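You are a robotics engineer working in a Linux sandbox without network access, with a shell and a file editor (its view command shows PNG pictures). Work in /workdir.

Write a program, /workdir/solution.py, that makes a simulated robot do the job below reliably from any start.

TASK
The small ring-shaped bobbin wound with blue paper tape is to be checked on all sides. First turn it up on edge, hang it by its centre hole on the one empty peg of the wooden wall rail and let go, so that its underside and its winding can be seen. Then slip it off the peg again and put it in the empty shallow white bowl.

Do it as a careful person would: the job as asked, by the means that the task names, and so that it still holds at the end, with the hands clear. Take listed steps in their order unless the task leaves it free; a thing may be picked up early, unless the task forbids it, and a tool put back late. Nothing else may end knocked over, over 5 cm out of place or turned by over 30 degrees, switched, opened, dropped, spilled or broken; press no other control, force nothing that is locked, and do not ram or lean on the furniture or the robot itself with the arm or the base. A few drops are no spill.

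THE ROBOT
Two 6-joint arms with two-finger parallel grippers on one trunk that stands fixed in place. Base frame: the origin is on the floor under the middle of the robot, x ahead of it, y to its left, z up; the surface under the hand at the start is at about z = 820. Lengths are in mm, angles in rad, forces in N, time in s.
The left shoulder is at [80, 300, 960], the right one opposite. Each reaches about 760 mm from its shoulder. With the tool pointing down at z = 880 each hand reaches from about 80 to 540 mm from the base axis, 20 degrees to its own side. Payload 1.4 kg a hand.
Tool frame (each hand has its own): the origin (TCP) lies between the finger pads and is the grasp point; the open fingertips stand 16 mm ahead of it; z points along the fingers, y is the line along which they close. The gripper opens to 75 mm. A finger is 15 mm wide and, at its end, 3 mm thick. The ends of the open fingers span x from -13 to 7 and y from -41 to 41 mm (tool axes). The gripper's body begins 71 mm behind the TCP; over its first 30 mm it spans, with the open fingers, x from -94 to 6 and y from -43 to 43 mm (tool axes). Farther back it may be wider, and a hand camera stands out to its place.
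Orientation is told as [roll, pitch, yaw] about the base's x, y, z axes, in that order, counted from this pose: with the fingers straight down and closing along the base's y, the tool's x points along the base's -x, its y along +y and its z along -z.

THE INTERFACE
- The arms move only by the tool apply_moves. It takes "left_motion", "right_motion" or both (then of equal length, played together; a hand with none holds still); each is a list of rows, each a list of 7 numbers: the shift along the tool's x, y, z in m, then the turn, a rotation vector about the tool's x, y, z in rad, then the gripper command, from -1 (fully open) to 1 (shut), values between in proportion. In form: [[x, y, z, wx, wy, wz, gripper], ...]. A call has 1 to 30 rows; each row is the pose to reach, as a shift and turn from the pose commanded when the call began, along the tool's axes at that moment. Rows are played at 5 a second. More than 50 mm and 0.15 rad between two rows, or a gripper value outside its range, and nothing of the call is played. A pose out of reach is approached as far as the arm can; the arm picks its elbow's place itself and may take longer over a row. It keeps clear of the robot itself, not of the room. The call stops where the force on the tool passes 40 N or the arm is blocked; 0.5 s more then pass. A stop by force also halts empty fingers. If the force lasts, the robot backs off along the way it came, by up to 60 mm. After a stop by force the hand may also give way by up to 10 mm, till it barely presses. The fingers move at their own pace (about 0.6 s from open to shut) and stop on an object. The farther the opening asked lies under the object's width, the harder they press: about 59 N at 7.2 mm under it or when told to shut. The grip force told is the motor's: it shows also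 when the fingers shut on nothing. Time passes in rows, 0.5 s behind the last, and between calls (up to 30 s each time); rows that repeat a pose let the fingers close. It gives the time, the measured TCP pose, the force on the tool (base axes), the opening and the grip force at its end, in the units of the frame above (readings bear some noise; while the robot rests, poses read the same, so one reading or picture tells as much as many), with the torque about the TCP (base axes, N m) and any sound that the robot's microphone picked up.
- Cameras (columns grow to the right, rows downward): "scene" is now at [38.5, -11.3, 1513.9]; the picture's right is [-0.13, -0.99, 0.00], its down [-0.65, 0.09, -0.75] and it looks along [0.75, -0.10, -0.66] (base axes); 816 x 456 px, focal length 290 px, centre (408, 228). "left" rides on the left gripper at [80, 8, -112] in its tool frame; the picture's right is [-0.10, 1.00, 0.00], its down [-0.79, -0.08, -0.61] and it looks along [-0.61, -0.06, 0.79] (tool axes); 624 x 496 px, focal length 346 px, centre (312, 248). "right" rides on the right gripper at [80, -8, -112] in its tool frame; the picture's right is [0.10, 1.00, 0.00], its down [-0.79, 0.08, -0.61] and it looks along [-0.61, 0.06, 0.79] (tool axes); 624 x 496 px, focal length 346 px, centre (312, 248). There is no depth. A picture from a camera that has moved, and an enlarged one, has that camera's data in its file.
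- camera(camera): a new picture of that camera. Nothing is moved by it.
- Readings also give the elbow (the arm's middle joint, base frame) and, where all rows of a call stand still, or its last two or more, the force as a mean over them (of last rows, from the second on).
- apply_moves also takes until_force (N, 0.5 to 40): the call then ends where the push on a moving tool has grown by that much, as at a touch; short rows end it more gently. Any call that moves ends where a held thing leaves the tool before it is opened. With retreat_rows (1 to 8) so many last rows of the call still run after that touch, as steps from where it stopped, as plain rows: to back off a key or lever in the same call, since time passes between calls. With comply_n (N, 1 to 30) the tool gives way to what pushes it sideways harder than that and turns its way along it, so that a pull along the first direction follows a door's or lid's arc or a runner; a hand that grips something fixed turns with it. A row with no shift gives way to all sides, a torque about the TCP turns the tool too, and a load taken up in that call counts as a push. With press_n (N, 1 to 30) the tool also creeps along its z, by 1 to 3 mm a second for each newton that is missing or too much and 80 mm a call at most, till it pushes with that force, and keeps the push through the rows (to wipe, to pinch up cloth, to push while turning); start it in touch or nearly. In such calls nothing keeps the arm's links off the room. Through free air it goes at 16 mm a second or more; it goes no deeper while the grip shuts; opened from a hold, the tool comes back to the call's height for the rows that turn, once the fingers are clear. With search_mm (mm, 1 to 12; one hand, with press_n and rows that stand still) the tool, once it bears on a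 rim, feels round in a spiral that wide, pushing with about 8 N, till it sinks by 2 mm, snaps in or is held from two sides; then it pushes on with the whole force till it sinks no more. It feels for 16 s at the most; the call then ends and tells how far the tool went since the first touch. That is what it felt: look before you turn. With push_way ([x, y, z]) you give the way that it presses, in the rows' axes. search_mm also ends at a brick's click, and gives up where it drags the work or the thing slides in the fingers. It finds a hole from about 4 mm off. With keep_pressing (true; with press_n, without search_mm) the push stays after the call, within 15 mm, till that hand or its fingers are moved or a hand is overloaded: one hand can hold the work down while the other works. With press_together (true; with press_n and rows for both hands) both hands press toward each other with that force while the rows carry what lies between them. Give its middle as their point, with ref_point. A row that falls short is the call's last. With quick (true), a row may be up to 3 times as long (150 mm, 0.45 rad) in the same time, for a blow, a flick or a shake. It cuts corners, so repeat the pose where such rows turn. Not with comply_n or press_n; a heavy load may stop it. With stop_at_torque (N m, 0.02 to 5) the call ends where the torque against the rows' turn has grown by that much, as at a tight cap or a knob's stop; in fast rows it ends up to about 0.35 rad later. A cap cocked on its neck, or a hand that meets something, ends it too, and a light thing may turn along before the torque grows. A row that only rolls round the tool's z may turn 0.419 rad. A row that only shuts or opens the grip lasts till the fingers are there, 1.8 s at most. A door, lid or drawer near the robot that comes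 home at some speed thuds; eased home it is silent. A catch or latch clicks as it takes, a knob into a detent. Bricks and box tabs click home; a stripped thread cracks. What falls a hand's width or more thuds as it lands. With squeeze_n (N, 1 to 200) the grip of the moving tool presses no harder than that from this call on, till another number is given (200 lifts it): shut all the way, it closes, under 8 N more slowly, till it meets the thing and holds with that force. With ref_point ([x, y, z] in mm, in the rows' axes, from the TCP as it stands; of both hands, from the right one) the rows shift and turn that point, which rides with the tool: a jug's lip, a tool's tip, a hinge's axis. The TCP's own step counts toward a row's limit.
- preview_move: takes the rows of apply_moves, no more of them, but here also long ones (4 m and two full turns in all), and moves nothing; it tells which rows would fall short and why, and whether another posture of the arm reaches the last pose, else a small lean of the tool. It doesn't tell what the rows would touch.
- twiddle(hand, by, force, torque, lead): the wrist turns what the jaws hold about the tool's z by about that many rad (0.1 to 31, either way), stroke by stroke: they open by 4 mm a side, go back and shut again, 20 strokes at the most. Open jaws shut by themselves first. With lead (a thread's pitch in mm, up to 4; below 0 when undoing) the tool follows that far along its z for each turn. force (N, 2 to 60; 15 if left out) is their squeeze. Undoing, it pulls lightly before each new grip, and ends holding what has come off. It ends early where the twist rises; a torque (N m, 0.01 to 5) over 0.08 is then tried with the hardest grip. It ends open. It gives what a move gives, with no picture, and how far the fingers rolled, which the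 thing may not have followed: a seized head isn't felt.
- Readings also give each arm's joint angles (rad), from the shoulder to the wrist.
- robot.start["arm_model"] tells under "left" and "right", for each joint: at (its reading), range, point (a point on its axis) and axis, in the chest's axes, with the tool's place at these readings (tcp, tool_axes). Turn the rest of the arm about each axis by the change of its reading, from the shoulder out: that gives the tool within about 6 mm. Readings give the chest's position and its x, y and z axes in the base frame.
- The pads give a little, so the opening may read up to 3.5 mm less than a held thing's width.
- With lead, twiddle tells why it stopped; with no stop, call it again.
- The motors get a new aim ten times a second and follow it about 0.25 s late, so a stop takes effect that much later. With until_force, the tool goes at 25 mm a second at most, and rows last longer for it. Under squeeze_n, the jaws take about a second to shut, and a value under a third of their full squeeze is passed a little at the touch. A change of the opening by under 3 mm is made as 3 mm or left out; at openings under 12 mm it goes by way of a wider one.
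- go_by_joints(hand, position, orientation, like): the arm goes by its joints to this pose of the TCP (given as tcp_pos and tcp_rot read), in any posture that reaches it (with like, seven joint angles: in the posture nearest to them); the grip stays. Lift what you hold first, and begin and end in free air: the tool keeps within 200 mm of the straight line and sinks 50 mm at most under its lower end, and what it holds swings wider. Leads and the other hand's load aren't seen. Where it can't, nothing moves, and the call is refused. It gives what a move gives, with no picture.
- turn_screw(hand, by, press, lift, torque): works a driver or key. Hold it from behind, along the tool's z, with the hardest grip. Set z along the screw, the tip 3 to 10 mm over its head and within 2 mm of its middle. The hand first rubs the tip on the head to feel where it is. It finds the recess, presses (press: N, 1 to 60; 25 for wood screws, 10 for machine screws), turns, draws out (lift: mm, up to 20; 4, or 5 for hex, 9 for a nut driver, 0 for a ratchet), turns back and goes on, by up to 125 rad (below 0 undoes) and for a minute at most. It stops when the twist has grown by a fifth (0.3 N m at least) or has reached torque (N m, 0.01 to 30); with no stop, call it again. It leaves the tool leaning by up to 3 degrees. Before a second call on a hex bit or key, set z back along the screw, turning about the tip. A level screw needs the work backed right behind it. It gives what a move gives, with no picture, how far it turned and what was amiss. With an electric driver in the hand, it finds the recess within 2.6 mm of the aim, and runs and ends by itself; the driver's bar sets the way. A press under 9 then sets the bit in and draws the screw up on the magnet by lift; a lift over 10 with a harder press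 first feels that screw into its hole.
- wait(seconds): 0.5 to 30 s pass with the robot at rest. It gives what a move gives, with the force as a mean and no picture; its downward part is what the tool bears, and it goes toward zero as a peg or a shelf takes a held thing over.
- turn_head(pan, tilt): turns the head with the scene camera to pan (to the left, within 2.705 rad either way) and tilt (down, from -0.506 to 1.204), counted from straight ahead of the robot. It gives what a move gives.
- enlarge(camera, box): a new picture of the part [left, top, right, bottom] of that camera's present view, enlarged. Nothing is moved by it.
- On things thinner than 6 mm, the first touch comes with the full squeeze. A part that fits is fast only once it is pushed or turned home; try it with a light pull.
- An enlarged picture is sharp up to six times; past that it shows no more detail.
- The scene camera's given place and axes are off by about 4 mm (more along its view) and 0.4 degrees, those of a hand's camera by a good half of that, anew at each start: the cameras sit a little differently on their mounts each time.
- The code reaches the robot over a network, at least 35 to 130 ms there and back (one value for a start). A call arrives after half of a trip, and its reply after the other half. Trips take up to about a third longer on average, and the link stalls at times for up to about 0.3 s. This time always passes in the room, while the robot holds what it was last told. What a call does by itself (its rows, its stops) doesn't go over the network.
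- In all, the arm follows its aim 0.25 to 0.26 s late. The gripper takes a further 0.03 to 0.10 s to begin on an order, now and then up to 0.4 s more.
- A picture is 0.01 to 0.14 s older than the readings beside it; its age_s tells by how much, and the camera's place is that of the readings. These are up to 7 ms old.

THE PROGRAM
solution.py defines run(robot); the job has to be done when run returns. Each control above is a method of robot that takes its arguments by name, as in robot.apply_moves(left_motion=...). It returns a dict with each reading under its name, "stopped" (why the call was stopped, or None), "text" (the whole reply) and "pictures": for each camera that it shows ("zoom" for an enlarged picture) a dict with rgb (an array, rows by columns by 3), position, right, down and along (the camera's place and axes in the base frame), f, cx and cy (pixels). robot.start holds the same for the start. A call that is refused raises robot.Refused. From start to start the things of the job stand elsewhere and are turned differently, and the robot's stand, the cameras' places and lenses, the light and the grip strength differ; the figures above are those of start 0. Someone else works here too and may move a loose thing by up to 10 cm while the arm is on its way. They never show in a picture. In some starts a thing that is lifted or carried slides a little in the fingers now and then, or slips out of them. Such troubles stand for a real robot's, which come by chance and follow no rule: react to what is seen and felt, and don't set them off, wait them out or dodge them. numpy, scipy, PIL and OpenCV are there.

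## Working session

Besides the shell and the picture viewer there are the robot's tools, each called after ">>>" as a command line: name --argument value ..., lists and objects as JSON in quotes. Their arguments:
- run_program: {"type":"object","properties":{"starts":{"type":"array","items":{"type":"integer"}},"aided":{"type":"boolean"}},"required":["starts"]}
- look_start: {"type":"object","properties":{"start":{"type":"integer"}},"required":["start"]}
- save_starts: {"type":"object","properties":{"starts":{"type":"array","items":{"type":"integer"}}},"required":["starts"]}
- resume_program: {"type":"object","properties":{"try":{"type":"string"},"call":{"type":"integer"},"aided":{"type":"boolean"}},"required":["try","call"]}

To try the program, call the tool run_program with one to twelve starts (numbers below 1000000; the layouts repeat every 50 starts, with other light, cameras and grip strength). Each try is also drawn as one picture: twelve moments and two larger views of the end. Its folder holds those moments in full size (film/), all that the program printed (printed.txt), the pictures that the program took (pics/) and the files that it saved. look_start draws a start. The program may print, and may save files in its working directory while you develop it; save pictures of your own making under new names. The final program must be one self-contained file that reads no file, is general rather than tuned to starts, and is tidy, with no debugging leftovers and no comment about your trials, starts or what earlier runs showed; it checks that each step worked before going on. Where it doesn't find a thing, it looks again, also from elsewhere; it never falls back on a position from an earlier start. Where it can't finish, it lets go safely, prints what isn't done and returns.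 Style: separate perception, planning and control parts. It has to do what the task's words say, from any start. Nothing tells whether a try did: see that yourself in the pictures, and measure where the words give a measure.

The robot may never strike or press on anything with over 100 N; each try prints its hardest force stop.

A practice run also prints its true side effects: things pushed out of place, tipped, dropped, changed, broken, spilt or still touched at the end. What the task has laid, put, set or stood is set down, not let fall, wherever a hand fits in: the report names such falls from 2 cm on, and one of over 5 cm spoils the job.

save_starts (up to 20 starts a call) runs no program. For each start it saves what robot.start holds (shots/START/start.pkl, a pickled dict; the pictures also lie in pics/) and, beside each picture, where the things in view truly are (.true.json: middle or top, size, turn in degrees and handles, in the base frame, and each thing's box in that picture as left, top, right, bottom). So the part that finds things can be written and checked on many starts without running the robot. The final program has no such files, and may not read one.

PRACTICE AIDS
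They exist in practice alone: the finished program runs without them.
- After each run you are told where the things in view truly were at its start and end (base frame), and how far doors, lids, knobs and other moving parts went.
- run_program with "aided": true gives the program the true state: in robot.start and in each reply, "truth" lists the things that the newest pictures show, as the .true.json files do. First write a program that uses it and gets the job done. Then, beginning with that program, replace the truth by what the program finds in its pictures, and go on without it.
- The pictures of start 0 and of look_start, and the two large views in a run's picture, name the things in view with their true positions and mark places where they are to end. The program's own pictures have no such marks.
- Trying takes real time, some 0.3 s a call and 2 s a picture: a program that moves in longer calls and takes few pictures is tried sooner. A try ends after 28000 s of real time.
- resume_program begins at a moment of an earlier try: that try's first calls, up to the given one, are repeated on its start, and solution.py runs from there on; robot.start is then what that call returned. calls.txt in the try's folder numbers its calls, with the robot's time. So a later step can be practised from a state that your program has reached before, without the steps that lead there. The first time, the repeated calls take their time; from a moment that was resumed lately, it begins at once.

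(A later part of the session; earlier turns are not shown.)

```bash
cd /workdir/dev; wc -l p*.py wrap.py build.py; cat build.py; cat p1_geometry.py p2_fitting.py p3_shapes.py
```

```text
  109 p1_geometry.py
  276 p2_fitting.py
   82 p3_shapes.py
  175 p4_finding.py
  128 p5_looking.py
  185 p6_planning.py
  168 p7_control.py
  258 p8_job.py
   26 wrap.py
    5 build.py
 1412 total
import sys,glob
src=''.join(open(f).read() for f in sorted(glob.glob('/workdir/dev/p[0-9]_*.py')))
if 'dev' in sys.argv: src+=open('/workdir/dev/wrap.py').read()
else: src=''.join(l for l in src.splitlines(True) if not l.rstrip().endswith('# DEV'))
compile(src,'solution.py','exec'); open('/workdir/solution.py','w').write(src)
"""Hang the blue tape bobbin on the rail's empty peg, let go, then put it in the white bowl.

The left hand does the work. The head camera finds the things; the hand camera then measures
each of them against the fingers, because the arm's readings are some millimetres and degrees
off. Lengths are in mm and angles in rad, in the robot's base frame unless said otherwise.
"""
from dataclasses import dataclass
from functools import cached_property

import cv2
import numpy as np
from scipy.ndimage import map_coordinates
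from scipy.spatial.transform import Rotation

# ======================================================================================
# Geometry
# ======================================================================================

X, Y, Z = np.eye(3)
DEG = np.pi / 180
TOOL_DOWN = np.diag([-1.0, 1.0, -1.0])

TOP_HEIGHT = 820.0

BOBBIN_RADIUS = 22.5
BOBBIN_HALF_WIDTH = 7.5
CORE_RADIUS = 17.2
HOLE_RADIUS = 15.0

BOARD_HALF_LENGTH = 220.0
BOARD_HALF_HEIGHT = 24.8
BOARD_THICKNESS = 12.5
PEG_PLACES = (-165.0, -55.0, 55.0, 165.0)
PEG_RADIUS = 3.9
PEG_BEND = np.array([-70.0, 0.0, 0.0])
PEG_TIP = np.array([-82.0, 0.0, 8.0])
HANG_DEPTH = -45.0             # where along the peg the bobbin is left, from the board
HANG_DROP = HOLE_RADIUS - PEG_RADIUS

BOWL_RADIUS = 59.8
BOWL_CHAMFER = 2.0
BOWL_HEIGHT = 43.0
BOWL_DEPTH = 36.0

FULL_OPENING = 75.0
# A finger's outline as the hand camera sees it, in tool axes; y counts outward from its pad.
FINGER_EDGE = np.array([[-24.2, 0.0, -8.0], [-5.4, 0.0, 15.3], [6.0, 0.0, 15.3],
                        [6.0, 2.7, 15.3], [6.0, 7.0, -8.0]])
FINGER_BASE = np.array([[7.0, 0.0, -56.0], [7.0, 25.0, -56.0], [-94.0, 0.0, -56.0],
                        [-94.0, 25.0, -56.0]])


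def unit(vector):
    return vector / np.maximum(np.linalg.norm(vector, axis=-1, keepdims=True), 1e-9)


def level_distance(a, b):
    return np.linalg.norm((a - b)[:2])


def turn(vector):
    """Rotation matrix of a rotation vector."""
    return Rotation.from_rotvec(vector).as_matrix()


def turn_vector(matrix):
    return Rotation.from_matrix(matrix).as_rotvec()


def turn_between(a, b):
    """The smallest rotation that takes direction a to direction b."""
    axis = np.cross(a, b)
    return turn(unit(axis) * np.arctan2(np.linalg.norm(axis), a @ b))


@dataclass(frozen=True)
class Pose:
    """A place p and an orientation R, whose columns are the body's axes."""
    p: np.ndarray
    R: np.ndarray

    def __matmul__(self, other):
        return Pose(self.apply(other.p), self.R @ other.R)

    def apply(self, points):
        return np.asarray(points) @ self.R.T + self.p

    def inverse(self):
        return Pose(-self.R.T @ self.p, self.R.T)

    def shifted(self, shift):
        return Pose(self.p + shift, self.R)

    def turned(self, rotation, pivot):
        return Pose(pivot + rotation @ (self.p - pivot), rotation @ self.R)

    def towards(self, other, share):
        rotation = turn(share * turn_vector(other.R @ self.R.T))
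        return Pose(self.p + share * (other.p - self.p), rotation @ self.R)

    def gap(self, other):
        """Distance and angle to another pose."""
        return np.linalg.norm(other.p - self.p), np.linalg.norm(turn_vector(other.R @ self.R.T))


def upright(place, yaw=0.0):
    return Pose(np.array(place, float), turn(yaw * Z))


# ======================================================================================
# Perception: pictures, and fitting a known outline to the edges in them
# ======================================================================================

BLUE, WOOD, DARK, ANY = range(4)  # what sets the inside of an outline off from its outside
DIRECTIONS = 16                   # edges are sorted into so many directions


def direction_bin(angle):
    return np.rint(angle * DIRECTIONS / (2 * np.pi)).astype(int) % DIRECTIONS


class View:
    """A picture with its camera."""

    def __init__(self, picture):
        self.rgb = np.asarray(picture["rgb"], np.float32)[..., :3]
        axes = np.array([picture["right"], picture["down"], picture["along"]], float).T
        self.camera = Pose(np.array(picture["position"], float), turn(turn_vector(axes)))
        self.f = float(picture["f"])
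        self.centre = np.array([picture["cx"], picture["cy"]], float) - 0.5
        self.size = np.array(self.rgb.shape[1::-1])

    def project(self, points):
        local = (np.asarray(points) - self.camera.p) @ self.camera.R
        return self.centre + self.f * local[..., :2] / np.maximum(local[..., 2:], 1.0)

    def ray(self, pixels):
        plane = (np.asarray(pixels, float) - self.centre) / self.f
        return unit(np.concatenate([plane, np.ones_like(plane[..., :1])], -1) @ self.camera.R.T)

    def at_height(self, pixels, height):
        ray = self.ray(pixels)
        return self.camera.p + ray * (height - self.camera.p[2]) / np.minimum(ray[..., 2:], -1e-3)

    def shows(self, pixels, margin=2):
        return np.all((pixels >= margin) & (pixels <= self.size - 1 - margin), axis=-1)

    def lookup(self, image, pixels):
        """Values of an image of this view's size at the nearest pixels."""
        index = np.clip(np.rint(pixels).astype(int), 0, self.size - 1)
        return image[index[..., 1], index[..., 0]]

    def hull(self, points, grow=0):
        """Mask of the convex hull of some points in space."""
        mask = np.zeros(self.rgb.shape[:2], np.uint8)
        corners = cv2.convexHull(np.clip(self.project(points), -4000, 4000).astype(np.float32))
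        cv2.fillConvexPoly(mask, np.rint(corners * 8).astype(np.int32), 1, shift=3)
        if grow:
            mask = cv2.dilate(mask, np.ones((2 * grow + 1,) * 2, np.uint8))
        return mask.astype(bool)

    @cached_property
    def smooth(self):
        return cv2.GaussianBlur(self.rgb, (0, 0), 0.8) + 8.0

    @cached_property
    def balanced(self):
        """The picture with the colour cast of its bright, pale parts taken out."""
        pixels = self.smooth[::4, ::4].reshape(-1, 3)
        spread = np.ptp(np.log(pixels), axis=1)
        level = pixels.mean(axis=1)
        pale = (spread <= max(0.3, np.percentile(spread, 20))) & (level >= np.percentile(level, 30))
        sample = pixels[pale] if pale.sum() > 50 else pixels
        return self.smooth / np.median(sample / sample[:, 1:2], axis=0)

    @cached_property
    def coolness(self):
        """Log ratio of blue to red: zero on white and grey, below it on wood."""
        return np.log(self.balanced[..., 2] / self.balanced[..., 0])

    @cached_property
    def greenness(self):
        red, green, blue = np.moveaxis(np.log(self.balanced), -1, 0)
        return green - (red + blue) / 2

    @cached_property
    def cues(self):
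        """For each cue, images whose slope across an edge is about 1 where the edge is plain."""
        level = self.balanced.mean(axis=2)
        nearby = cv2.GaussianBlur(level, (0, 0), 12)
        excess = self.balanced[..., 2] - self.balanced[..., 0]
        return {BLUE: [np.maximum(excess, 0) / nearby / 0.03],
                WOOD: [np.minimum(self.coolness, 0) / -0.05],
                DARK: [-level / nearby / 0.05],
                ANY: [np.log(level) / 0.022, self.coolness / 0.022]}

    def edge_strength(self, cue, pixels, normals, steps):
        """How plain an edge of this cue is at each step (a pixel apart) along each normal."""
        steps = np.r_[steps[0] - 1, steps, steps[-1] + 1]
        along = normals[:, ::-1] * [1, -1]
        grid = (pixels[:, None, None] + steps[None, :, None, None] * normals[:, None, None]
                + np.array([-1.5, 0, 1.5])[None, None, :, None] * along[:, None, None])
        slopes = []
        for image in self.cues[cue]:
            profile = map_coordinates(image, [grid[..., 1], grid[..., 0]], order=1, mode="nearest")
            profile = profile.mean(axis=2)
            slopes.append((profile[:, :-2] - profile[:, 2:]) / 2)
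        return np.linalg.norm(slopes, axis=0) if cue == ANY else np.maximum(slopes[0], 0)

    def edge_maps(self, cue, slack):
        """For each direction of the normal, how plain an edge lies within slack of each pixel."""
        slopes = [np.gradient(image) for image in self.cues[cue]]
        maps = []
        for angle in np.arange(DIRECTIONS, dtype=np.float32) * 2 * np.pi / DIRECTIONS:
            across = np.array([-np.cos(angle) * du - np.sin(angle) * dv for dv, du in slopes])
            along = np.array([np.sin(angle) * du - np.cos(angle) * dv for dv, du in slopes])
            strength = np.linalg.norm(across, axis=0) if cue == ANY else across[0]
            strength = np.clip(strength - 1.5 * np.linalg.norm(along, axis=0), 0, 1)
            strength = cv2.dilate(strength.astype(np.float32), np.ones((2 * slack - 1,) * 2))
            maps.append(cv2.GaussianBlur(strength, (0, 0), 0.6 * slack))
        return np.array(maps)


@dataclass(frozen=True)
class Outline:
    """Points on a thing's visible edges, each with its tangent, an outward direction and a cue."""
    points: np.ndarray
    tangents: np.ndarray
    outward: np.ndarray
    cue: np.ndarray

    @staticmethod
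    def join(parts):
        return Outline(*(np.concatenate([getattr(part, name) for part in parts])
                         for name in ("points", "tangents", "outward", "cue")))

    def only(self, keep):
        return Outline(self.points[keep], self.tangents[keep], self.outward[keep], self.cue[keep])


def straight_edge(start, end, outward, cue, count):
    start, end = np.asarray(start, float), np.asarray(end, float)
    share = (np.arange(count)[:, None] + 0.5) / count
    return Outline(start + share * (end - start), np.tile(unit(end - start), (count, 1)),
                   np.tile(outward, (count, 1)), np.full(count, cue))


def round_edge(radius, height, cue, count, facing=1.0):
    angle = np.arange(count) * 2 * np.pi / count
    radial = np.c_[np.cos(angle), np.sin(angle), np.zeros(count)]
    return Outline(radius * radial + height * Z, np.cross(Z, radial), facing * radial,
                   np.full(count, cue))


def rod_edges(start, end, radius, eye, cue, count):
    """The two lines along which the eye's rays graze a cylinder."""
    axis = unit(end - start)
    offset = eye - start - ((eye - start) @ axis) * axis
    lean = min(radius / max(np.linalg.norm(offset), 1e-6), 1.0)
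    normals = [lean * unit(offset) + side * np.sqrt(1 - lean ** 2) * np.cross(axis, unit(offset))
               for side in (-1, 1)]
    return [straight_edge(start + radius * n, end + radius * n, n, cue, count) for n in normals]


def trace(view, shape, pose, hidden=None, clip=True):
    """The shape's outline in a view: points in space, their pixels, outward normals and cues."""
    outline = shape(pose.inverse().apply(view.camera.p))
    points = pose.apply(outline.points)
    pixels = view.project(points)
    tangents = view.project(points + 0.1 * outline.tangents @ pose.R.T) - pixels
    outward = view.project(points + 0.1 * outline.outward @ pose.R.T) - pixels
    normals = unit(tangents[:, ::-1] * [1, -1])
    normals *= np.where(np.sum(normals * outward, axis=1, keepdims=True) < 0, -1, 1)
    keep = view.shows(pixels) if clip else np.ones(len(pixels), bool)
    if hidden is not None:
        keep &= ~view.lookup(hidden, pixels)
    return points[keep], pixels[keep], normals[keep], outline.cue[keep]


def nearest_edges(view, pixels, normals, cues, reach):
    """Offset along its normal to the best edge within reach of each pixel, and its strength."""
    steps = np.arange(-reach - 1, reach + 2.0)
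    offsets, strengths = np.zeros(len(pixels)), np.zeros(len(pixels))
    for cue in np.unique(cues):
        mine = cues == cue
        strength = view.edge_strength(cue, pixels[mine], normals[mine], steps)
        before, here, after = strength[:, :-2], strength[:, 1:-1], strength[:, 2:]
        merit = np.sqrt(here) * np.exp(-0.5 * (steps[1:-1] / (reach + 1)) ** 2)
        merit *= (here >= before) & (here >= after)
        best = np.arange(len(merit)), merit.argmax(axis=1)
        bend = np.maximum(2 * here[best] - before[best] - after[best], 1e-6)
        peak = np.clip(0.5 * (after[best] - before[best]) / bend, -0.5, 0.5)
        offsets[mine] = steps[1:-1][best[1]] + peak
        strengths[mine] = np.minimum(here[best], 1.0) * (merit[best] > 0)
    return offsets, strengths


@dataclass(frozen=True)
class Belief:
    """An expected pose, and how far it may be off: shifts along, and turns about, the base's axes
    through a pivot. A step is six such numbers."""
    pose: Pose
    shift: object
    tilt: object
    pivot: np.ndarray = None

    @property
    def spread(self):
        return np.r_[np.broadcast_to(self.shift, 3), np.broadcast_to(self.tilt, 3)].astype(float)

    @property
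    def centre(self):
        return self.pose.p if self.pivot is None else self.pivot

    def after(self, step):
        return self.pose.turned(turn(step[3:]), self.centre).shifted(step[:3])


@dataclass(frozen=True)
class Fit:
    """A fitted pose, the share of its outline that lies on edges, and how many points were seen."""
    pose: Pose
    support: float
    count: int


def refine(view, shape, belief, step=None, hidden=None, reaches=(7, 5, 3, 2, 2)):
    """Draw the shape's outline onto the nearest edges, by robust least squares."""
    step = np.zeros(6) if step is None else np.array(step, float)
    stiffness = np.diag(belief.spread ** -2.0)
    for reach in reaches:
        points, pixels, normals, cues = trace(view, shape, belief.after(step), hidden)
        if len(points) < 12:
            return Fit(belief.after(step), 0.0, len(points))
        offsets, strengths = nearest_edges(view, pixels, normals, cues, reach)
        pull = np.stack([np.sum((view.project(points + 0.01 * axis) - pixels) * normals, 1) / 0.01
                         for axis in (X, Y, Z)], axis=1)
        jacobian = np.c_[pull, np.cross(points - belief.centre - step[:3], pull)]
        change = np.zeros(6)
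        for scale in (reach, 0.5 * reach, 0.35 * reach):
            weights = strengths / (1 + ((offsets - jacobian @ change) / scale) ** 2) ** 2
            weighted = jacobian.T * weights * min(1.0, 120 / len(points))
            change = np.linalg.solve(weighted @ jacobian + stiffness,
                                     weighted @ offsets - stiffness @ step)
        step += change
    pose = belief.after(step)
    _, pixels, normals, cues = trace(view, shape, pose, hidden)
    if len(pixels) < 12:
        return Fit(pose, 0.0, len(pixels))
    offsets, strengths = nearest_edges(view, pixels, normals, cues, 2)
    return Fit(pose, float(np.mean(strengths * np.exp(-0.5 * (offsets / 1.5) ** 2))), len(pixels))


def search(view, shape, belief, hidden=None, slack=4, finalists=8):
    """Try many steps from the belief on the view's edges, and refine the most promising ones."""
    points, _, normals, cues = trace(view, shape, belief.pose, clip=False)
    kinds, layer = np.unique(cues, return_inverse=True)
    layer = layer * DIRECTIONS + direction_bin(np.arctan2(normals[:, 1], normals[:, 0]))
    coarse, fine = (np.concatenate([view.edge_maps(cue, within) for cue in kinds])
                    for within in (slack, slack // 2))

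    def merit(steps, maps):
        moved = (points - belief.centre) @ turn(steps[:, 3:]).transpose(0, 2, 1)
        pixels = view.project(moved + belief.centre + steps[:, None, :3])
        seen = view.shows(pixels)
        if hidden is not None:
            seen &= ~view.lookup(hidden, pixels)
        index = np.clip(np.rint(pixels).astype(int), 0, view.size - 1)
        return np.sum((maps[layer, index[..., 1], index[..., 0]] - 0.3) * seen, axis=1)

    random = np.random.default_rng(0)
    steps = 1.2 * belief.spread * random.standard_normal((10, 500, 6))
    merits = np.concatenate([merit(batch, coarse) for batch in steps])
    steps = steps.reshape(-1, 6)
    for keep, jitter, maps in ((160, 0.25, coarse), (100, 0.15, coarse), (70, 0.12, fine),
                               (40, 0.08, fine), (25, 0.05, fine)):
        steps = steps[np.argsort(-merits)[:keep]]
        tries = [steps, *(steps + jitter * belief.spread * random.standard_normal((24, keep, 6)))]
        table = np.array([merit(batch, maps) for batch in tries])
        steps, merits = np.array(tries)[table.argmax(axis=0), np.arange(keep)], table.max(axis=0)
    best = steps[np.argsort(-merits)[:finalists]]
    fits = [refine(view, shape, belief, step, hidden) for step in best]
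    return max(fits, key=lambda fit: (fit.support - 0.3) * fit.count)


# ======================================================================================
# Perception: the shapes of the things, each as seen from an eye in its own frame
# ======================================================================================

def bobbin_shape(eye):
    """Outline of the blue winding. The origin is the bobbin's middle and z its axis."""
    parts = []
    for side in (-1, 1):
        rim = round_edge(BOBBIN_RADIUS, side * BOBBIN_HALF_WIDTH, BLUE, 64)
        face_seen = side * eye[2] > BOBBIN_HALF_WIDTH
        wall_seen = rim.outward @ eye > BOBBIN_RADIUS
        outward = rim.outward if face_seen else np.tile(side * Z, (len(wall_seen), 1))
        parts.append(Outline(rim.points, rim.tangents, outward, rim.cue).only(wall_seen != face_seen))
        if side * eye[2] > 0.3 * np.linalg.norm(eye):
            parts.append(round_edge(CORE_RADIUS, side * BOBBIN_HALF_WIDTH, BLUE, 40, facing=-1.0))
    if np.linalg.norm(eye[:2]) > 0.3 * np.linalg.norm(eye):
        half = BOBBIN_HALF_WIDTH * Z
        parts += rod_edges(-half, half, BOBBIN_RADIUS, eye, BLUE, 6)
    return Outline.join(parts)


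def bobbin_solid(pose):
    rims = [round_edge(BOBBIN_RADIUS, side * BOBBIN_HALF_WIDTH, BLUE, 32).points for side in (-1, 1)]
    return pose.apply(np.vstack(rims))


def rail_shape(eye):
    """Outline of the board and its pegs. The origin is the middle of the board's front, x points
    into the wall and z up."""
    parts = []
    for side in (-1, 1):
        for across, half, along, reach, count in ((Z, BOARD_HALF_HEIGHT, Y, BOARD_HALF_LENGTH, 70),
                                                  (Y, BOARD_HALF_LENGTH, Z, BOARD_HALF_HEIGHT, 14)):
            flank_seen = side * eye @ across > half
            middle = side * half * across + (BOARD_THICKNESS if flank_seen else 1.0) * X
            parts.append(straight_edge(middle - (reach - 3) * along, middle + (reach - 3) * along,
                                       X if flank_seen else side * across, WOOD, count))
    onward = unit(PEG_TIP - PEG_BEND)
    for place in PEG_PLACES:
        base = place * Y
        parts += rod_edges(base, base + PEG_BEND, PEG_RADIUS, eye, ANY, 14)
        parts += rod_edges(base + PEG_BEND, base + PEG_TIP, PEG_RADIUS, eye, ANY, 7)
        cap = round_edge(PEG_RADIUS, 0.0, ANY, 16)
        frame = Pose(base + PEG_TIP, turn_between(Z, onward))
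        local_eye = frame.inverse().apply(eye)
        cap = cap.only((cap.outward @ local_eye < 0) | (local_eye[2] > 0))
        parts.append(Outline(frame.apply(cap.points), cap.tangents @ frame.R.T,
                             cap.outward @ frame.R.T, cap.cue))
    return Outline.join(parts)


def bowl_shape(eye):
    """Outline of the bowl's rim. The origin is the middle of the rim and z points up."""
    return Outline.join([round_edge(BOWL_RADIUS, -BOWL_CHAMFER, ANY, 90),
                         round_edge(BOWL_RADIUS - BOWL_CHAMFER, 0.0, ANY, 90)])


def finger_points(points, side, opening):
    return (points + opening / 2 * Y) * [1, side, 1]


def fingers_shape(opening):
    """Outline of both fingertips at this opening, in the tool's frame."""
    parts = []
    for side in (-1, 1):
        corners = finger_points(FINGER_EDGE, side, opening)
        for start, end, outward, count in zip(corners, corners[1:], (-side * Y, -side * Y, Z, side * Y),
                                              (14, 8, 4, 16)):
            parts.append(straight_edge(start, end, outward, DARK, count))
    return lambda eye: Outline.join(parts)


def hand_mask(view, tool, opening):
    """The part of the hand camera's view that the gripper fills."""
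    solid = np.vstack([FINGER_EDGE, FINGER_BASE])
    body = [[x, y, z] for x in (-94, 7) for y in (-70, 70) for z in (-56, -100)]
    mask = view.hull(tool.apply(body), 3)
    for side in (-1, 1):
        mask |= view.hull(tool.apply(finger_points(solid, side, opening)), 2)
    return mask
```

```bash
cd /workdir/dev; cat p4_finding.py p5_looking.py
```

```text
# ======================================================================================
# Perception: finding the things in a picture
# ======================================================================================

def blobs(mask, least):
    """Pixel lists of the mask's connected parts."""
    count, labels, stats, _ = cv2.connectedComponentsWithStats(mask.astype(np.uint8))
    return [np.argwhere(labels == label)[:, ::-1].astype(np.float32)
            for label in range(1, count) if stats[label, cv2.CC_STAT_AREA] >= least]


def blue_spots(view, height):
    """Places, at this height, of blue patches of about the bobbin's size, ring-like ones first."""
    spots = []
    for threshold in (0.3, 0.22, 0.4, 0.15):
        mask = (view.coolness > threshold) & (np.abs(view.greenness) < 0.15)
        for pixels in blobs(mask, 20):
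            middle, radius = cv2.minEnclosingCircle(pixels)
            place = view.at_height(middle, height)
            size = radius * (view.camera.inverse().apply(place)[2] / view.f) / BOBBIN_RADIUS
            if not 0.55 < size < 1.6 or np.linalg.norm(place[:2]) > 1100:
                continue
            ring = upright(place)
            merit = refine(view, bobbin_shape, Belief(ring, (8, 8, 1), 0.01), reaches=(3, 2)).support
            spots.append((merit - abs(np.log(size / 1.1)), place))
    distinct = []
    for _, place in sorted(spots, key=lambda spot: -spot[0]):
        if all(np.linalg.norm(place - other) > 30 for other in distinct):
            distinct.append(place)
    return distinct


def is_bobbin(view, fit, hidden=None):
    """Whether a fitted outline lies on edges, with blue inside it and none in its hole."""
    if fit.support < 0.55 or fit.count < 30:
        return False
    seen = np.ones(view.rgb.shape[:2], bool) if hidden is None else ~hidden
    eye = unit(fit.pose.inverse().apply(view.camera.p))
    mouth = round_edge(CORE_RADIUS, np.sign(eye[2]) * BOBBIN_HALF_WIDTH, BLUE, 32).points
    hole = view.hull(fit.pose.apply(mouth)) & seen
    winding = view.hull(bobbin_solid(fit.pose)) & seen & ~hole
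    if winding.sum() < 50:
        return False
    blue = np.median(view.coolness[winding])
    hollow = abs(eye[2]) < 0.3 or hole.sum() < 20 or np.median(view.coolness[hole]) < blue - 0.2
    return bool(blue > 0.18 and hollow)


def fit_loose_bobbin(view, place):
    """The bobbin near a place, whether it lies flat, leans or stands on edge, or None.

    Its size in the picture tells how far off it is."""
    leaning = [turn(yaw * Z) @ turn(tilt * X) for tilt in (0.6, np.pi / 2, np.pi - 0.6)
               for yaw in np.arange(4) * np.pi / 4]
    fits = []
    for axes, doubt in [(np.eye(3), 0.04)] + [(axes, 0.2) for axes in leaning]:
        rough = search(view, bobbin_shape, Belief(Pose(place, axes), 12, doubt), finalists=3)
        fit = refine(view, bobbin_shape, Belief(rough.pose, 60, 0.2), reaches=(6, 5, 4, 3, 2, 2))
        if is_bobbin(view, fit):
            fits.append(fit)
            if fit.support > 0.8:
                break
    return max(fits, key=lambda fit: fit.support).pose if fits else None


def fit_held_bobbin(view, expected, hidden):
    """The bobbin in the fingers, which may have slid from where it is expected."""
    for doubt in (1, 3):
        belief = Belief(expected, 3 * doubt, 0.08 * doubt)
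        fit = search(view, bobbin_shape, belief, hidden, finalists=3)
        if is_bobbin(view, fit, hidden):
            return fit.pose
    raise Setback("the held bobbin was not seen")


def settle(view, bobbin):
    """Put a bobbin that seems to lie flat level, and on the top if it is about that high."""
    if abs(bobbin.R[2, 2]) < np.cos(10 * DEG):
        return bobbin
    height = TOP_HEIGHT + BOBBIN_HALF_WIDTH
    if abs(bobbin.p[2] - height) > 35:
        return upright(bobbin.p)
    return upright(view.at_height(view.project(bobbin.p), height))


def rail_guesses(view):
    """Rough poses of the rail, from long wooden patches that lie wholly in the picture."""
    guesses = []
    for pixels in blobs((view.coolness < -0.3) & (view.greenness > 0.02), 300):
        box = cv2.boxPoints(cv2.minAreaRect(pixels))
        if np.linalg.norm(box[0] - box[1]) > np.linalg.norm(box[1] - box[2]):
            box = np.roll(box, 1, axis=0)
        ends = np.array(sorted([box[:2].mean(axis=0), box[2:].mean(axis=0)], key=lambda end: end[0]))
        slim = np.linalg.norm(ends[1] - ends[0]) > 3.5 * np.linalg.norm(box[0] - box[1])
        if not slim or not view.shows(pixels).all():
            continue
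        lengthwise = unit(ends[1] - ends[0])
        reach = (pixels - ends[0]) @ lengthwise / np.linalg.norm(ends[1] - ends[0])
        for end, near in zip(ends, (reach < 0.05, reach > 0.95)):
            off = pixels[near].mean(axis=0) - end
            end += off - (off @ lengthwise) * lengthwise
        rays = view.ray(ends)
        if rays[:, 2].max() > -0.05:
            continue
        left, right = rays / -rays[:, 2:]
        drop = (2 * BOARD_HALF_LENGTH + 10) / np.linalg.norm(left - right)
        along = left - right
        guesses.append(upright(view.camera.p + drop * (left + right) / 2,
                               np.arctan2(-along[0], along[1])))
    return [guess for guess in guesses if guess.p[2] > TOP_HEIGHT]


def fit_rail_on_wall(view, guess, slack):
    """The level rail near a guess, or None."""
    fit = search(view, rail_shape, Belief(guess, 12, (0.004, 0.004, 0.05)), slack=slack, finalists=3)
    fit = refine(view, rail_shape, Belief(fit.pose, 30, (0.004, 0.004, 0.05)), reaches=(3, 2, 2))
    return fit.pose if fit.support > 0.45 else None


def empty_peg(view, rail):
    """Where along the rail the one peg is that has no coloured roll under it, or None."""
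    board = [[x, y * BOARD_HALF_LENGTH, z * BOARD_HALF_HEIGHT]
             for x in (0, BOARD_THICKNESS) for y in (-1, 1) for z in (-1, 1)]
    wall = ~view.hull(rail.apply(board), 3)
    shares = []
    for place in PEG_PLACES:
        room = [[x, place + y, z] for x in (-55, -15) for y in (-18, 18) for z in (-34, 5)]
        region = view.hull(rail.apply(room)) & wall
        if region.sum() < 20:
            return None
        colour = np.hypot(view.coolness[region], 2 * view.greenness[region])
        shares.append(np.mean(colour > 0.2))
    first, second = np.argsort(shares)[:2]
    return PEG_PLACES[first] if shares[first] < 0.5 * shares[second] else None


def bowl_spots(view, count=4):
    """Places where a pale round rim of the bowl's size shows, the plainest first."""
    scale, half = 2.0, 300
    row, column = np.mgrid[-half:half, -half:half] * scale
    ground = np.dstack([500 - row, -column, np.full(row.shape, TOP_HEIGHT + BOWL_HEIGHT)])
    pixels = view.project(ground).astype(np.float32)
    above = View(dict(rgb=cv2.remap(view.rgb, pixels, None, cv2.INTER_CUBIC, borderMode=cv2.BORDER_REPLICATE)
                      .clip(0, 255), position=1000 * Z, right=-Y, down=-X, along=-Z, f=1, cx=0, cy=0))
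    maps = above.edge_maps(ANY, 1)
    votes = np.zeros(row.shape)
    for angle in np.arange(64) * 2 * np.pi / 64:
        shift = np.rint(np.array([np.sin(angle), np.cos(angle)]) * (BOWL_RADIUS - 1) / scale)
        votes += np.roll(maps[direction_bin(angle)], -shift.astype(int), (0, 1))
    level = above.balanced.mean(axis=2)
    pale = (np.abs(above.coolness) < 0.25) & (np.abs(above.greenness) < 0.08)
    pale &= (level > 0.3 * np.percentile(level, 90)) & view.shows(pixels)
    votes *= cv2.blur(pale.astype(np.float32), (41, 41)) > 0.75
    spots = []
    for _ in range(count):
        index = np.unravel_index(votes.argmax(), votes.shape)
        if votes[index] <= 0:
            break
        spots.append(ground[index])
        votes[np.linalg.norm(ground - ground[index], axis=2) < 40] = 0
    return spots


def fit_bowl_on_top(view, place):
    """The level rim of the bowl near a place, or None."""
    fit = search(view, bowl_shape, Belief(upright(place), (6, 6, 3), 0.004), slack=2, finalists=3)
    return fit.pose if fit.support > 0.55 and fit.count > 120 else None



def lies_in(bobbin, bowl):
    offset = bobbin.p - bowl.p
    return np.linalg.norm(offset[:2]) < BOWL_RADIUS - BOBBIN_RADIUS and -BOWL_HEIGHT - 10 < offset[2] < 10


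# ======================================================================================
# Perception: what is known of the room, and the looks that keep it up to date
# ======================================================================================

class Setback(Exception):
    """A step did not work out; the job goes on from what is then seen."""


class Lookout:
    """Finds the things with the head camera, and places them against the hand with the hand's.

    A doubt tells how far a thing may be from where it is expected: 1 after a short move."""

    def __init__(self, head, arm):
        self.head, self.arm = head, arm
        self.rail = None
        self.peg_place = None      # where along the rail the empty peg is
        self.bowl = None
        self.held = None           # the bobbin's pose in the tool's frame

    @property
    def peg(self):
        return self.rail @ upright(self.peg_place * Y)

    @property
    def held_at_peg(self):
        """Where the held bobbin's middle is in the peg's frame."""
        return self.peg.inverse().apply(self.arm.pose.apply(self.held.p))

    def find_rail(self):
        for view in self.head.sweep(0.55):
            for guess in rail_guesses(view):
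                rough = fit_rail_on_wall(view, guess, slack=2)
                if rough is None:
                    continue
                close = self.head.close_up(rough.p, 1.25 * BOARD_HALF_LENGTH)
                rail = fit_rail_on_wall(close, rough, slack=4)
                place = empty_peg(close, rail) if rail else None
                if place is not None:
                    self.rail, self.peg_place = rail, place
                    print("head peg", self.peg.apply([-35, 0, 4]))  # DEV
                    return
        raise Setback("the rail's empty peg was not seen")

    def find_bowl(self):
        for view in self.head.sweep(0.9):
            for spot in bowl_spots(view):
                bowl = fit_bowl_on_top(self.head.close_up(spot, 230), spot)
                if bowl:
                    self.bowl = bowl
                    print("head bowl", self.bowl.p)  # DEV
                    return
        raise Setback("the bowl was not seen")

    def find_bobbin(self):
        for view in self.head.sweep(0.9):
            for spot in blue_spots(view, TOP_HEIGHT + BOBBIN_HALF_WIDTH)[:4]:
                bobbin = fit_loose_bobbin(self.head.close_up(spot, 100), spot)
                if bobbin:
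                    print("head bobbin", bobbin.p, bobbin.R[:, 2])  # DEV
                    return settle(view, bobbin)
        raise Setback("the bobbin was not seen")

    def see_lying(self, expected, doubt=1.0):
        """The lying bobbin. Its known axis tells how the hand truly stands."""
        view, hidden = self.arm.look()
        pivot = self.arm.pose.p

        def beliefs():
            yield Belief(expected, 6 * doubt, 0.025 * doubt, pivot)
            for spot in blue_spots(view, expected.p[2])[:3]:
                yield Belief(Pose(spot, expected.R), 10, 0.05, pivot)

        for belief in beliefs():
            fit = search(view, bobbin_shape, belief, hidden, finalists=3)
            if is_bobbin(view, fit, hidden):
                print("lying", fit.pose.p - expected.p, round(fit.support, 2))  # DEV
                return self.arm.straighten(fit.pose, turn_between(fit.pose.R[:, 2], expected.R[:, 2]))
        raise Setback("the bobbin is not under the hand")

    def see_held(self, in_plain_view=True):
        """Measure how the bobbin sits in the fingers. Gives the view, and what hand and bobbin hide."""
        if not self.arm.gripping:
            raise Setback("the bobbin is not in the fingers")
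        view, hidden = self.arm.look()
        tool = self.arm.pose
        if in_plain_view:
            self.held = tool.inverse() @ fit_held_bobbin(view, tool @ self.held, hidden)
            print("held", self.held.p, round(slant_of(self.held) / DEG), round(overlap(self.held), 1), self.arm.opening, end=" ")  # DEV
        return view, hidden | view.hull(bobbin_solid(tool @ self.held), 4)

    def see_rail(self, view, hidden, doubt):
        """Place the rail against the hand. Its known axes tell how the hand truly stands."""
        belief = Belief(self.rail, 4 * doubt, 0.02 * doubt, self.arm.pose.p)
        fit = search(view, rail_shape, belief, hidden)
        print("rail", fit.pose.apply(self.peg_place * Y + PEG_TIP) - self.peg.apply(PEG_TIP), turn_vector(fit.pose.R @ self.rail.R.T) / DEG, round(fit.support, 2), fit.count, end=" ")  # DEV
        if fit.support < 0.55 or fit.count < 50:
            raise Setback("the hand camera did not see the rail")
        self.rail = self.arm.straighten(fit.pose, self.rail.R @ fit.pose.R.T)
        view.camera = self.arm.camera

    def see_held_at_peg(self, doubt=1.0):
        self.see_rail(*self.see_held(), doubt)
        print("at peg", self.held_at_peg)  # DEV
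        return self.held_at_peg

    def see_hanging(self, doubt=1.0):
        """The bobbin if it hangs on the peg, or None."""
        view, hidden = self.arm.look()
        blue = cv2.dilate((view.coolness > 0.25).astype(np.uint8), np.ones((7, 7))).astype(bool)
        self.see_rail(view, hidden | blue, doubt)
        expected = self.peg @ Pose(np.array([HANG_DEPTH, 0.0, -HANG_DROP]), turn_between(Z, X))
        fit = search(view, bobbin_shape, Belief(expected, (14, 4, 4), 0.12), hidden, finalists=4)
        place = self.peg.inverse().apply(fit.pose.p)
        print("hanging", place, self.peg.R.T @ fit.pose.R[:, 2], round(fit.support, 2))  # DEV
        threaded = place[0] > PEG_TIP[0] and np.hypot(*place[1:]) < HANG_DROP + 5
        return fit.pose if threaded and is_bobbin(view, fit, hidden) else None

    def see_bowl(self, view, hidden, doubt=1.0):
        """Place the bowl against the hand. Its level rim tells how the hand truly stands."""
        belief = Belief(self.bowl, 5 * doubt, 0.025 * doubt, self.arm.pose.p)
        fit = search(view, bowl_shape, belief, hidden)
        print("bowl", fit.pose.p - self.bowl.p, turn_vector(fit.pose.R @ self.bowl.R.T) / DEG, round(fit.support, 2), fit.count)  # DEV
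        if fit.support < 0.55 or fit.count < 40:
            raise Setback("the bowl is not under the hand")
        self.bowl = self.arm.straighten(fit.pose, turn_between(fit.pose.R[:, 2], Z))
```

```bash
cd /workdir/dev; cat p6_planning.py p7_control.py
```

```text
# ======================================================================================
# Planning
# ======================================================================================

GRASP_OPENING = 64.0
BOWL_OPENING = 54.0
LYING_OVERLAP = 13.5           # how far the fingertips reach down a lying bobbin's winding
HANGING_OVERLAP = 17.0         # on the peg nothing is behind it, so they reach past it
LEAST_OVERLAP = 9.0            # a hold that has slid to less is taken anew
PAD_MIDDLE = np.array([-2.0, 0.0, 9.5])
EASY_PITCH = 22 * DEG          # the wedge-shaped fingers stand upright at this pitch
STEEPEST_PITCH = 49 * DEG      # beyond it the hand camera comes near the top
SPARES = (18, 12, 6)           # how much of the arm's span is left unused, if it can be
JOINT_MARGIN = 0.09


class Kinematics:
    """The left arm's joints, from the model that the robot tells."""

    def __init__(self, start):
        model = start["arm_model"]["left"]
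        chest_axes = np.array(start["chest axes"], float).T
        chest = Pose(np.array(start["chest position"], float), chest_axes)
        self.real = np.linalg.norm(model["axis"], axis=1) > 0.5
        self.home = np.array(model["at"])[self.real]
        self.limits = np.array(model["range"])[self.real].T
        self.points = chest.apply(np.array(model["point"])[self.real])
        self.axes = unit(np.array(model["axis"])[self.real] @ chest.R.T)
        tool_axes = turn(turn_vector(np.array(model["tool_axes"]).T))
        self.tool = chest @ Pose(np.array(model["tcp"], float), tool_axes)
        self.span = np.linalg.norm(np.diff(self.points[1:4], axis=0), axis=1).sum()

    def forward(self, joints):
        """The tool's pose, and a point on and the direction of each joint's axis."""
        link, points, axes = Pose(np.zeros(3), np.eye(3)), [], []
        for point, axis, angle in zip(self.points, self.axes, joints - self.home):
            points.append(link.apply(point))
            axes.append(link.R @ axis)
            link = link.turned(turn(angle * axes[-1]), points[-1])
        return link @ self.tool, np.array(points), np.array(axes)

    def solve(self, pose, joints):
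        """The joint angles, from these on, that come nearest to a pose."""
        for _ in range(40):
            tool, points, axes = self.forward(joints)
            error = np.r_[pose.p - tool.p, 250 * turn_vector(pose.R @ tool.R.T)]
            if np.linalg.norm(error) < 0.05:
                break
            jacobian = np.c_[np.cross(axes, tool.p - points), 250 * axes].T
            change = np.linalg.solve(jacobian.T @ jacobian + 100 * np.eye(6), jacobian.T @ error)
            change *= min(1.0, 0.4 / max(np.abs(change).max(), 1e-9))
            joints = np.clip(joints + change, *self.limits)
        return joints

    def reaches(self, pose, spare):
        """Whether the arm gets to a pose, off its joints' ends and with so much span to spare."""
        joints = self.solve(pose, self.home)
        tool, points, _ = self.forward(joints)
        distance, angle = tool.gap(pose)
        stretch = np.linalg.norm(points[3] - points[1])
        return (distance < 1 and angle < 0.01 and stretch < self.span - spare
                and np.abs(joints - self.limits).min() > JOINT_MARGIN)

    def bearing(self, place):
        """The direction in which a place lies from the shoulder."""
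        return np.arctan2(*(place - self.points[0])[1::-1])


def attitude(yaw, pitch):
    """Tool axes with the fingers closing level, pitched forward from straight down."""
    return turn(yaw * Z) @ turn(-pitch * Y) @ TOOL_DOWN


def pitch_of(axes):
    """The pitch of tool axes whose fingers close level."""
    return np.arctan2(-axes[2, 0], -axes[2, 2])


def slant_of(held):
    """The pitch at which a bobbin that is held so, in the tool's frame, would be level."""
    axis = held.R[:, 2] * np.sign(held.R[2, 2])
    return np.arctan2(axis[0], axis[2])


def overlap(held):
    """How far the fingertips reach over the winding of a bobbin that is held so."""
    onward = turn(slant_of(held) * Y) @ Z
    return np.max((FINGER_EDGE - held.p) @ onward) + BOBBIN_HALF_WIDTH


def pinch(bobbin, axes, depth):
    """The tool pose, with these axes, that holds the bobbin across its winding with this overlap."""
    held = Pose(PAD_MIDDLE, axes.T @ bobbin.R)
    held = held.shifted((overlap(held) - depth) * turn(slant_of(held) * Y) @ Z)
    return carrying(held, bobbin.p, axes)


def carrying(held, place, axes):
    """The tool pose, with these axes, that brings the held bobbin's middle to a place."""
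    return Pose(place - axes @ held.p, axes)


def standing_on(held, place, axes):
    """The tool pose with the held bobbin over a place, and it or a fingertip at its height."""
    lowest = np.min((np.vstack([bobbin_solid(held), FINGER_EDGE]) - held.p) @ axes[2])
    return carrying(held, place - lowest * Z, axes)


def gripper_points(opening):
    """Points on the outside of the fingers and the hand camera, in the tool's frame."""
    tip = np.array([[6, 3, 16], [0, 3, 16], [-6, 3, 16]])
    base = np.array([[7, 25, -56], [-35, 25, -56], [-80, 15, -56]])
    finger = np.linspace(tip, base, 9).reshape(-1, 3)
    corners = [[x, y, z] for x in (-1, 1) for y in (-1, 1) for z in (-1, 1)]
    camera = np.array([80, 8, -112]) + 16 * np.array(corners)
    return np.vstack([finger_points(finger, 1, opening), finger_points(finger, -1, opening), camera])


def bowl_clearance(tool, bowl):
    """How far the open gripper stays from the bowl's wall."""
    points = tool.apply(gripper_points(GRASP_OPENING)) - bowl.p
    radius = BOWL_RADIUS + 0.4 * np.minimum(points[:, 2], 0)
    return np.min(np.maximum(np.abs(np.linalg.norm(points[:, :2], axis=1) - radius), points[:, 2]))


def plan_pick(arm, bobbin, bowl):
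    """The tool pose for taking the lying bobbin: in reach, clear of the bowl, and easy."""
    bearing, normal = arm.kinematics.bearing(bobbin.p), bobbin.R[:, 2]
    options = []
    for swing in np.arange(-60, 61, 10) * DEG:
        for pitch in np.arange(1 * DEG, STEEPEST_PITCH, 3 * DEG):
            axes = attitude(bearing + swing, pitch)
            askew = axes[:, 1] @ normal
            axes = turn_between(axes[:, 1], unit(axes[:, 1] - askew * normal)) @ axes
            grasp = pinch(bobbin, axes, LYING_OVERLAP)
            slant = slant_of(grasp.inverse() @ bobbin)
            cost = (0.3 * abs(swing) + abs(pitch - EASY_PITCH) + abs(slant - EASY_PITCH)
                    + 4 * abs(askew) + 0.08 * max(0.0, 14 - bowl_clearance(grasp, bowl)))
            if abs(slant) < 55 * DEG:
                options.append((cost, grasp))
    options.sort(key=lambda option: option[0])
    for spare in SPARES:
        for _, grasp in options[:120]:
            if arm.reaches(grasp, spare) and arm.reaches(grasp.shifted(30 * Z), spare):
                return grasp
    raise Setback("the bobbin lies out of reach")


def nearest_attitude(arm, yaw, wish, low, high, places):
    """The tool axes, with the pitch nearest to the wish, that the arm has at all of the places."""
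    pitches = sorted(np.r_[np.clip(wish, low, high), np.arange(low, high, 2 * DEG)],
                     key=lambda pitch: abs(pitch - wish))
    for spare in SPARES:
        for pitch in pitches:
            if all(arm.reaches(Pose(place, attitude(yaw, pitch)), spare) for place in places):
                return attitude(yaw, pitch)
    raise Setback("the place is out of reach")


def plan_at_peg(arm, peg, slant, places):
    """Tool axes for these places in the peg's frame, with the bobbin as upright as reach allows."""
    yaw = np.arctan2(peg.R[1, 0], peg.R[0, 0])
    return nearest_attitude(arm, yaw, np.pi / 2 + slant, 60 * DEG, 125 * DEG, peg.apply(places))


def plan_at_bowl(arm, bowl, slant):
    """Tool axes for working in the bowl, with the bobbin as level as reach allows."""
    yaw = arm.kinematics.bearing(bowl.p)
    places = upright(bowl.p, yaw).apply([[-5, 0, -20], [-8, 0, 25]])
    return nearest_attitude(arm, yaw, slant, 5 * DEG, STEEPEST_PITCH, places)


def plan_hover(arm, pose):
    """This pose or, if it is out of easy reach, the nearest one that is drawn in or leans out."""
    bearing = arm.kinematics.bearing(pose.p)
    outward = np.array([np.cos(bearing), np.sin(bearing), 0.0])
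    drawn_in = [pose.shifted(-back * outward) for back in np.arange(0, 200, 8)]
    leaning = [pose.turned(turn(lean * np.cross(outward, Z)), pose.p)
               for lean in np.arange(5, 45, 5) * DEG]
    for option in drawn_in + leaning:
        if arm.reaches(option, SPARES[0]):
            return option
    raise Setback("there is no way to get over the place")


# ======================================================================================
# Control
# ======================================================================================

TRAVEL_STEP = 20.0             # mm a row, on average
FINE_STEP = 6.0
SQUEEZE = 30.0                 # N
JOINT_LAG = np.array([3.6, 12.4, 8.6, 7.0, 3.8, 3.8]) * 1e-3   # what friction holds a joint back by


class Arm:
    """The left arm with its gripper and hand camera.

    Poses given to and told by it have the orientation that the hand truly has, as far as the hand
    camera has shown: skew turns the tool's read axes into the true ones.
    """

    def __init__(self, robot):
        self.robot = robot
        self.kinematics = Kinematics(robot.start)
        self.reply = robot.start
        self.skew = np.eye(3)
        self.command = self.reading
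        self.grip = -1.0
        self.sag = np.zeros(6)     # what each joint lags by besides, whichever way it turns
        self.calibrated = False
        first = robot.start["pictures"].get("left") or robot.camera(camera="left")["pictures"]["left"]
        self.mount = self.reading.inverse() @ View(first).camera

    @property
    def reading(self):
        axes = Rotation.from_euler("xyz", self.reply["left_tcp_rot"]).as_matrix() @ TOOL_DOWN
        return Pose(np.array(self.reply["left_tcp_pos"], float), axes)

    @property
    def pose(self):
        return Pose(self.reading.p, self.reading.R @ self.skew)

    @property
    def camera(self):
        return self.pose @ self.mount

    @property
    def opening(self):
        return float(self.reply["left_grip_width"])

    @property
    def gripping(self):
        """Whether the shut fingers stand as far apart as the bobbin is wide."""
        return self.grip > 0.9 and abs(self.opening - 2 * BOBBIN_RADIUS) < 5.0

    def as_read(self, pose):
        return Pose(pose.p, pose.R @ self.skew.T)

    def reaches(self, pose, spare):
        return self.kinematics.reaches(self.as_read(pose), spare)

    def joints(self, pose):
        return self.kinematics.solve(pose, np.array(self.reply["left_joint angles"])[self.kinematics.real])

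    def look(self):
        """A hand camera view, and the mask of the gripper in it."""
        view = View(self.robot.camera(camera="left")["pictures"]["left"])
        view.camera = self.camera
        return view, hand_mask(view, self.pose, self.opening)

    def calibrate(self):
        """Correct the camera's place on the gripper by where it shows the fingertips."""
        if self.calibrated:
            return
        view, _ = self.look()
        belief = Belief(self.pose, 2.5, 0.002)
        fit = search(view, fingers_shape(self.opening), belief, slack=2, finalists=2)
        print("mount", self.pose.inverse().apply(fit.pose.p), round(fit.support, 2))  # DEV
        if fit.support > 0.6:
            self.mount, self.calibrated = fit.pose.inverse() @ view.camera, True

    def straighten(self, seen, rotation):
        """Take up a turn that puts the hand camera's world right, and apply it to a seen pose."""
        self.skew = self.reading.R.T @ rotation @ self.pose.R
        return seen.turned(rotation, self.reading.p)

    def play(self, commands, **options):
        """Command these poses, a row each."""
        for first in range(0, len(commands), 30):
            part = commands[first:first + 30]
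            steps = [self.command.inverse() @ command for command in part]
            rows = [[*map(float, step.p / 1000), *map(float, turn_vector(step.R)), self.grip]
                    for step in steps]
            self.reply = self.robot.apply_moves(left_motion=rows, **options)
            self.command = part[-1]
            if self.reply["stopped"]:
                self.command = self.reading
                self.sag = np.zeros(6)
                raise Setback(f"the move was stopped: {self.reply['stopped']}")

    def glide(self, target, step):
        """Go straight to a pose. Each joint is commanded ahead by its friction's lag."""
        start, target = self.reading, self.as_read(target)
        distance, angle = start.gap(target)
        count = int(max(2, np.ceil(distance / step), np.ceil(angle / 0.06)))
        joints = turning_point = self.joints(start)
        lead = self.joints(self.command) - joints
        heading = np.zeros(len(joints))
        commands = [self.command]
        for share in np.arange(1, count + 1) / count:
            joints = self.kinematics.solve(start.towards(target, share ** 2 * (3 - 2 * share)), joints)
            ahead = joints - turning_point
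            heading = np.where(np.abs(ahead) > 0.002, np.sign(ahead), heading)
            turning_point = np.where(heading * ahead > 0, joints, turning_point)
            lead = np.where(heading, self.sag + heading * JOINT_LAG, lead)
            command, last = self.kinematics.forward(joints + lead)[0], commands[-1]
            parts = int(np.ceil(max(np.divide(last.gap(command), (45.0, 0.14)).max(), 1e-6)))
            commands += [last.towards(command, part / parts) for part in range(1, parts + 1)]
        self.play(commands[1:] + commands[-1:])
        surprise = self.joints(self.command) - self.joints(self.reading) - lead
        self.sag = np.clip(self.sag + 0.4 * np.abs(heading) * surprise, -0.015, 0.015)

    def move(self, target, step=TRAVEL_STEP, within=None):
        """Go to a pose, and with within (mm) make up for what the arm falls short."""
        self.glide(target, step)
        for _ in range(2 if within else 0):
            if self.pose.gap(target)[0] <= within:
                break
            self.glide(target, FINE_STEP)
        if self.pose.gap(target)[0] > (8 if within else 25):
            raise Setback("the arm did not get to its place")

    def open(self, width):
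        self.grip = float(np.clip(1 - 2 * width / FULL_OPENING, -1, 1))
        self.play([self.command] * 3)

    def shut(self):
        self.grip = 1.0
        self.play([self.command] * 6, squeeze_n=SQUEEZE)

    def rest(self, seconds):
        self.reply = self.robot.wait(seconds=seconds)


class Head:
    """The scene camera."""

    def __init__(self, robot):
        self.robot = robot
        self.view = None

    def look(self, pan, tilt):
        self.robot.turn_head(pan=float(np.clip(pan, -2.6, 2.6)), tilt=float(np.clip(tilt, -0.45, 1.2)))
        self.view = View(self.robot.camera(camera="scene")["pictures"]["scene"])
        return self.view

    def sweep(self, tilt):
        """Views ahead and then to either side."""
        for pan, nod in ((0.3, 0.0), (0.8, 0.0), (-0.4, 0.0), (0.3, 0.3), (0.3, -0.3)):
            yield self.look(pan, tilt + nod)

    def close_up(self, place, radius):
        """An enlarged view of the room within a radius of a place."""
        view = self.view
        distance = view.camera.inverse().apply(place)[2]
        half = view.size / view.size[0] * max(view.f * radius / max(distance, 1.0), view.size[0] / 12)
        half = np.minimum(half, view.size / 2)
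        middle = np.clip(view.project(place), half, view.size - half)
        box = [int(round(edge)) for edge in np.r_[middle - half, middle + half]]
        return View(self.robot.enlarge(camera="scene", box=box)["pictures"]["zoom"])
```

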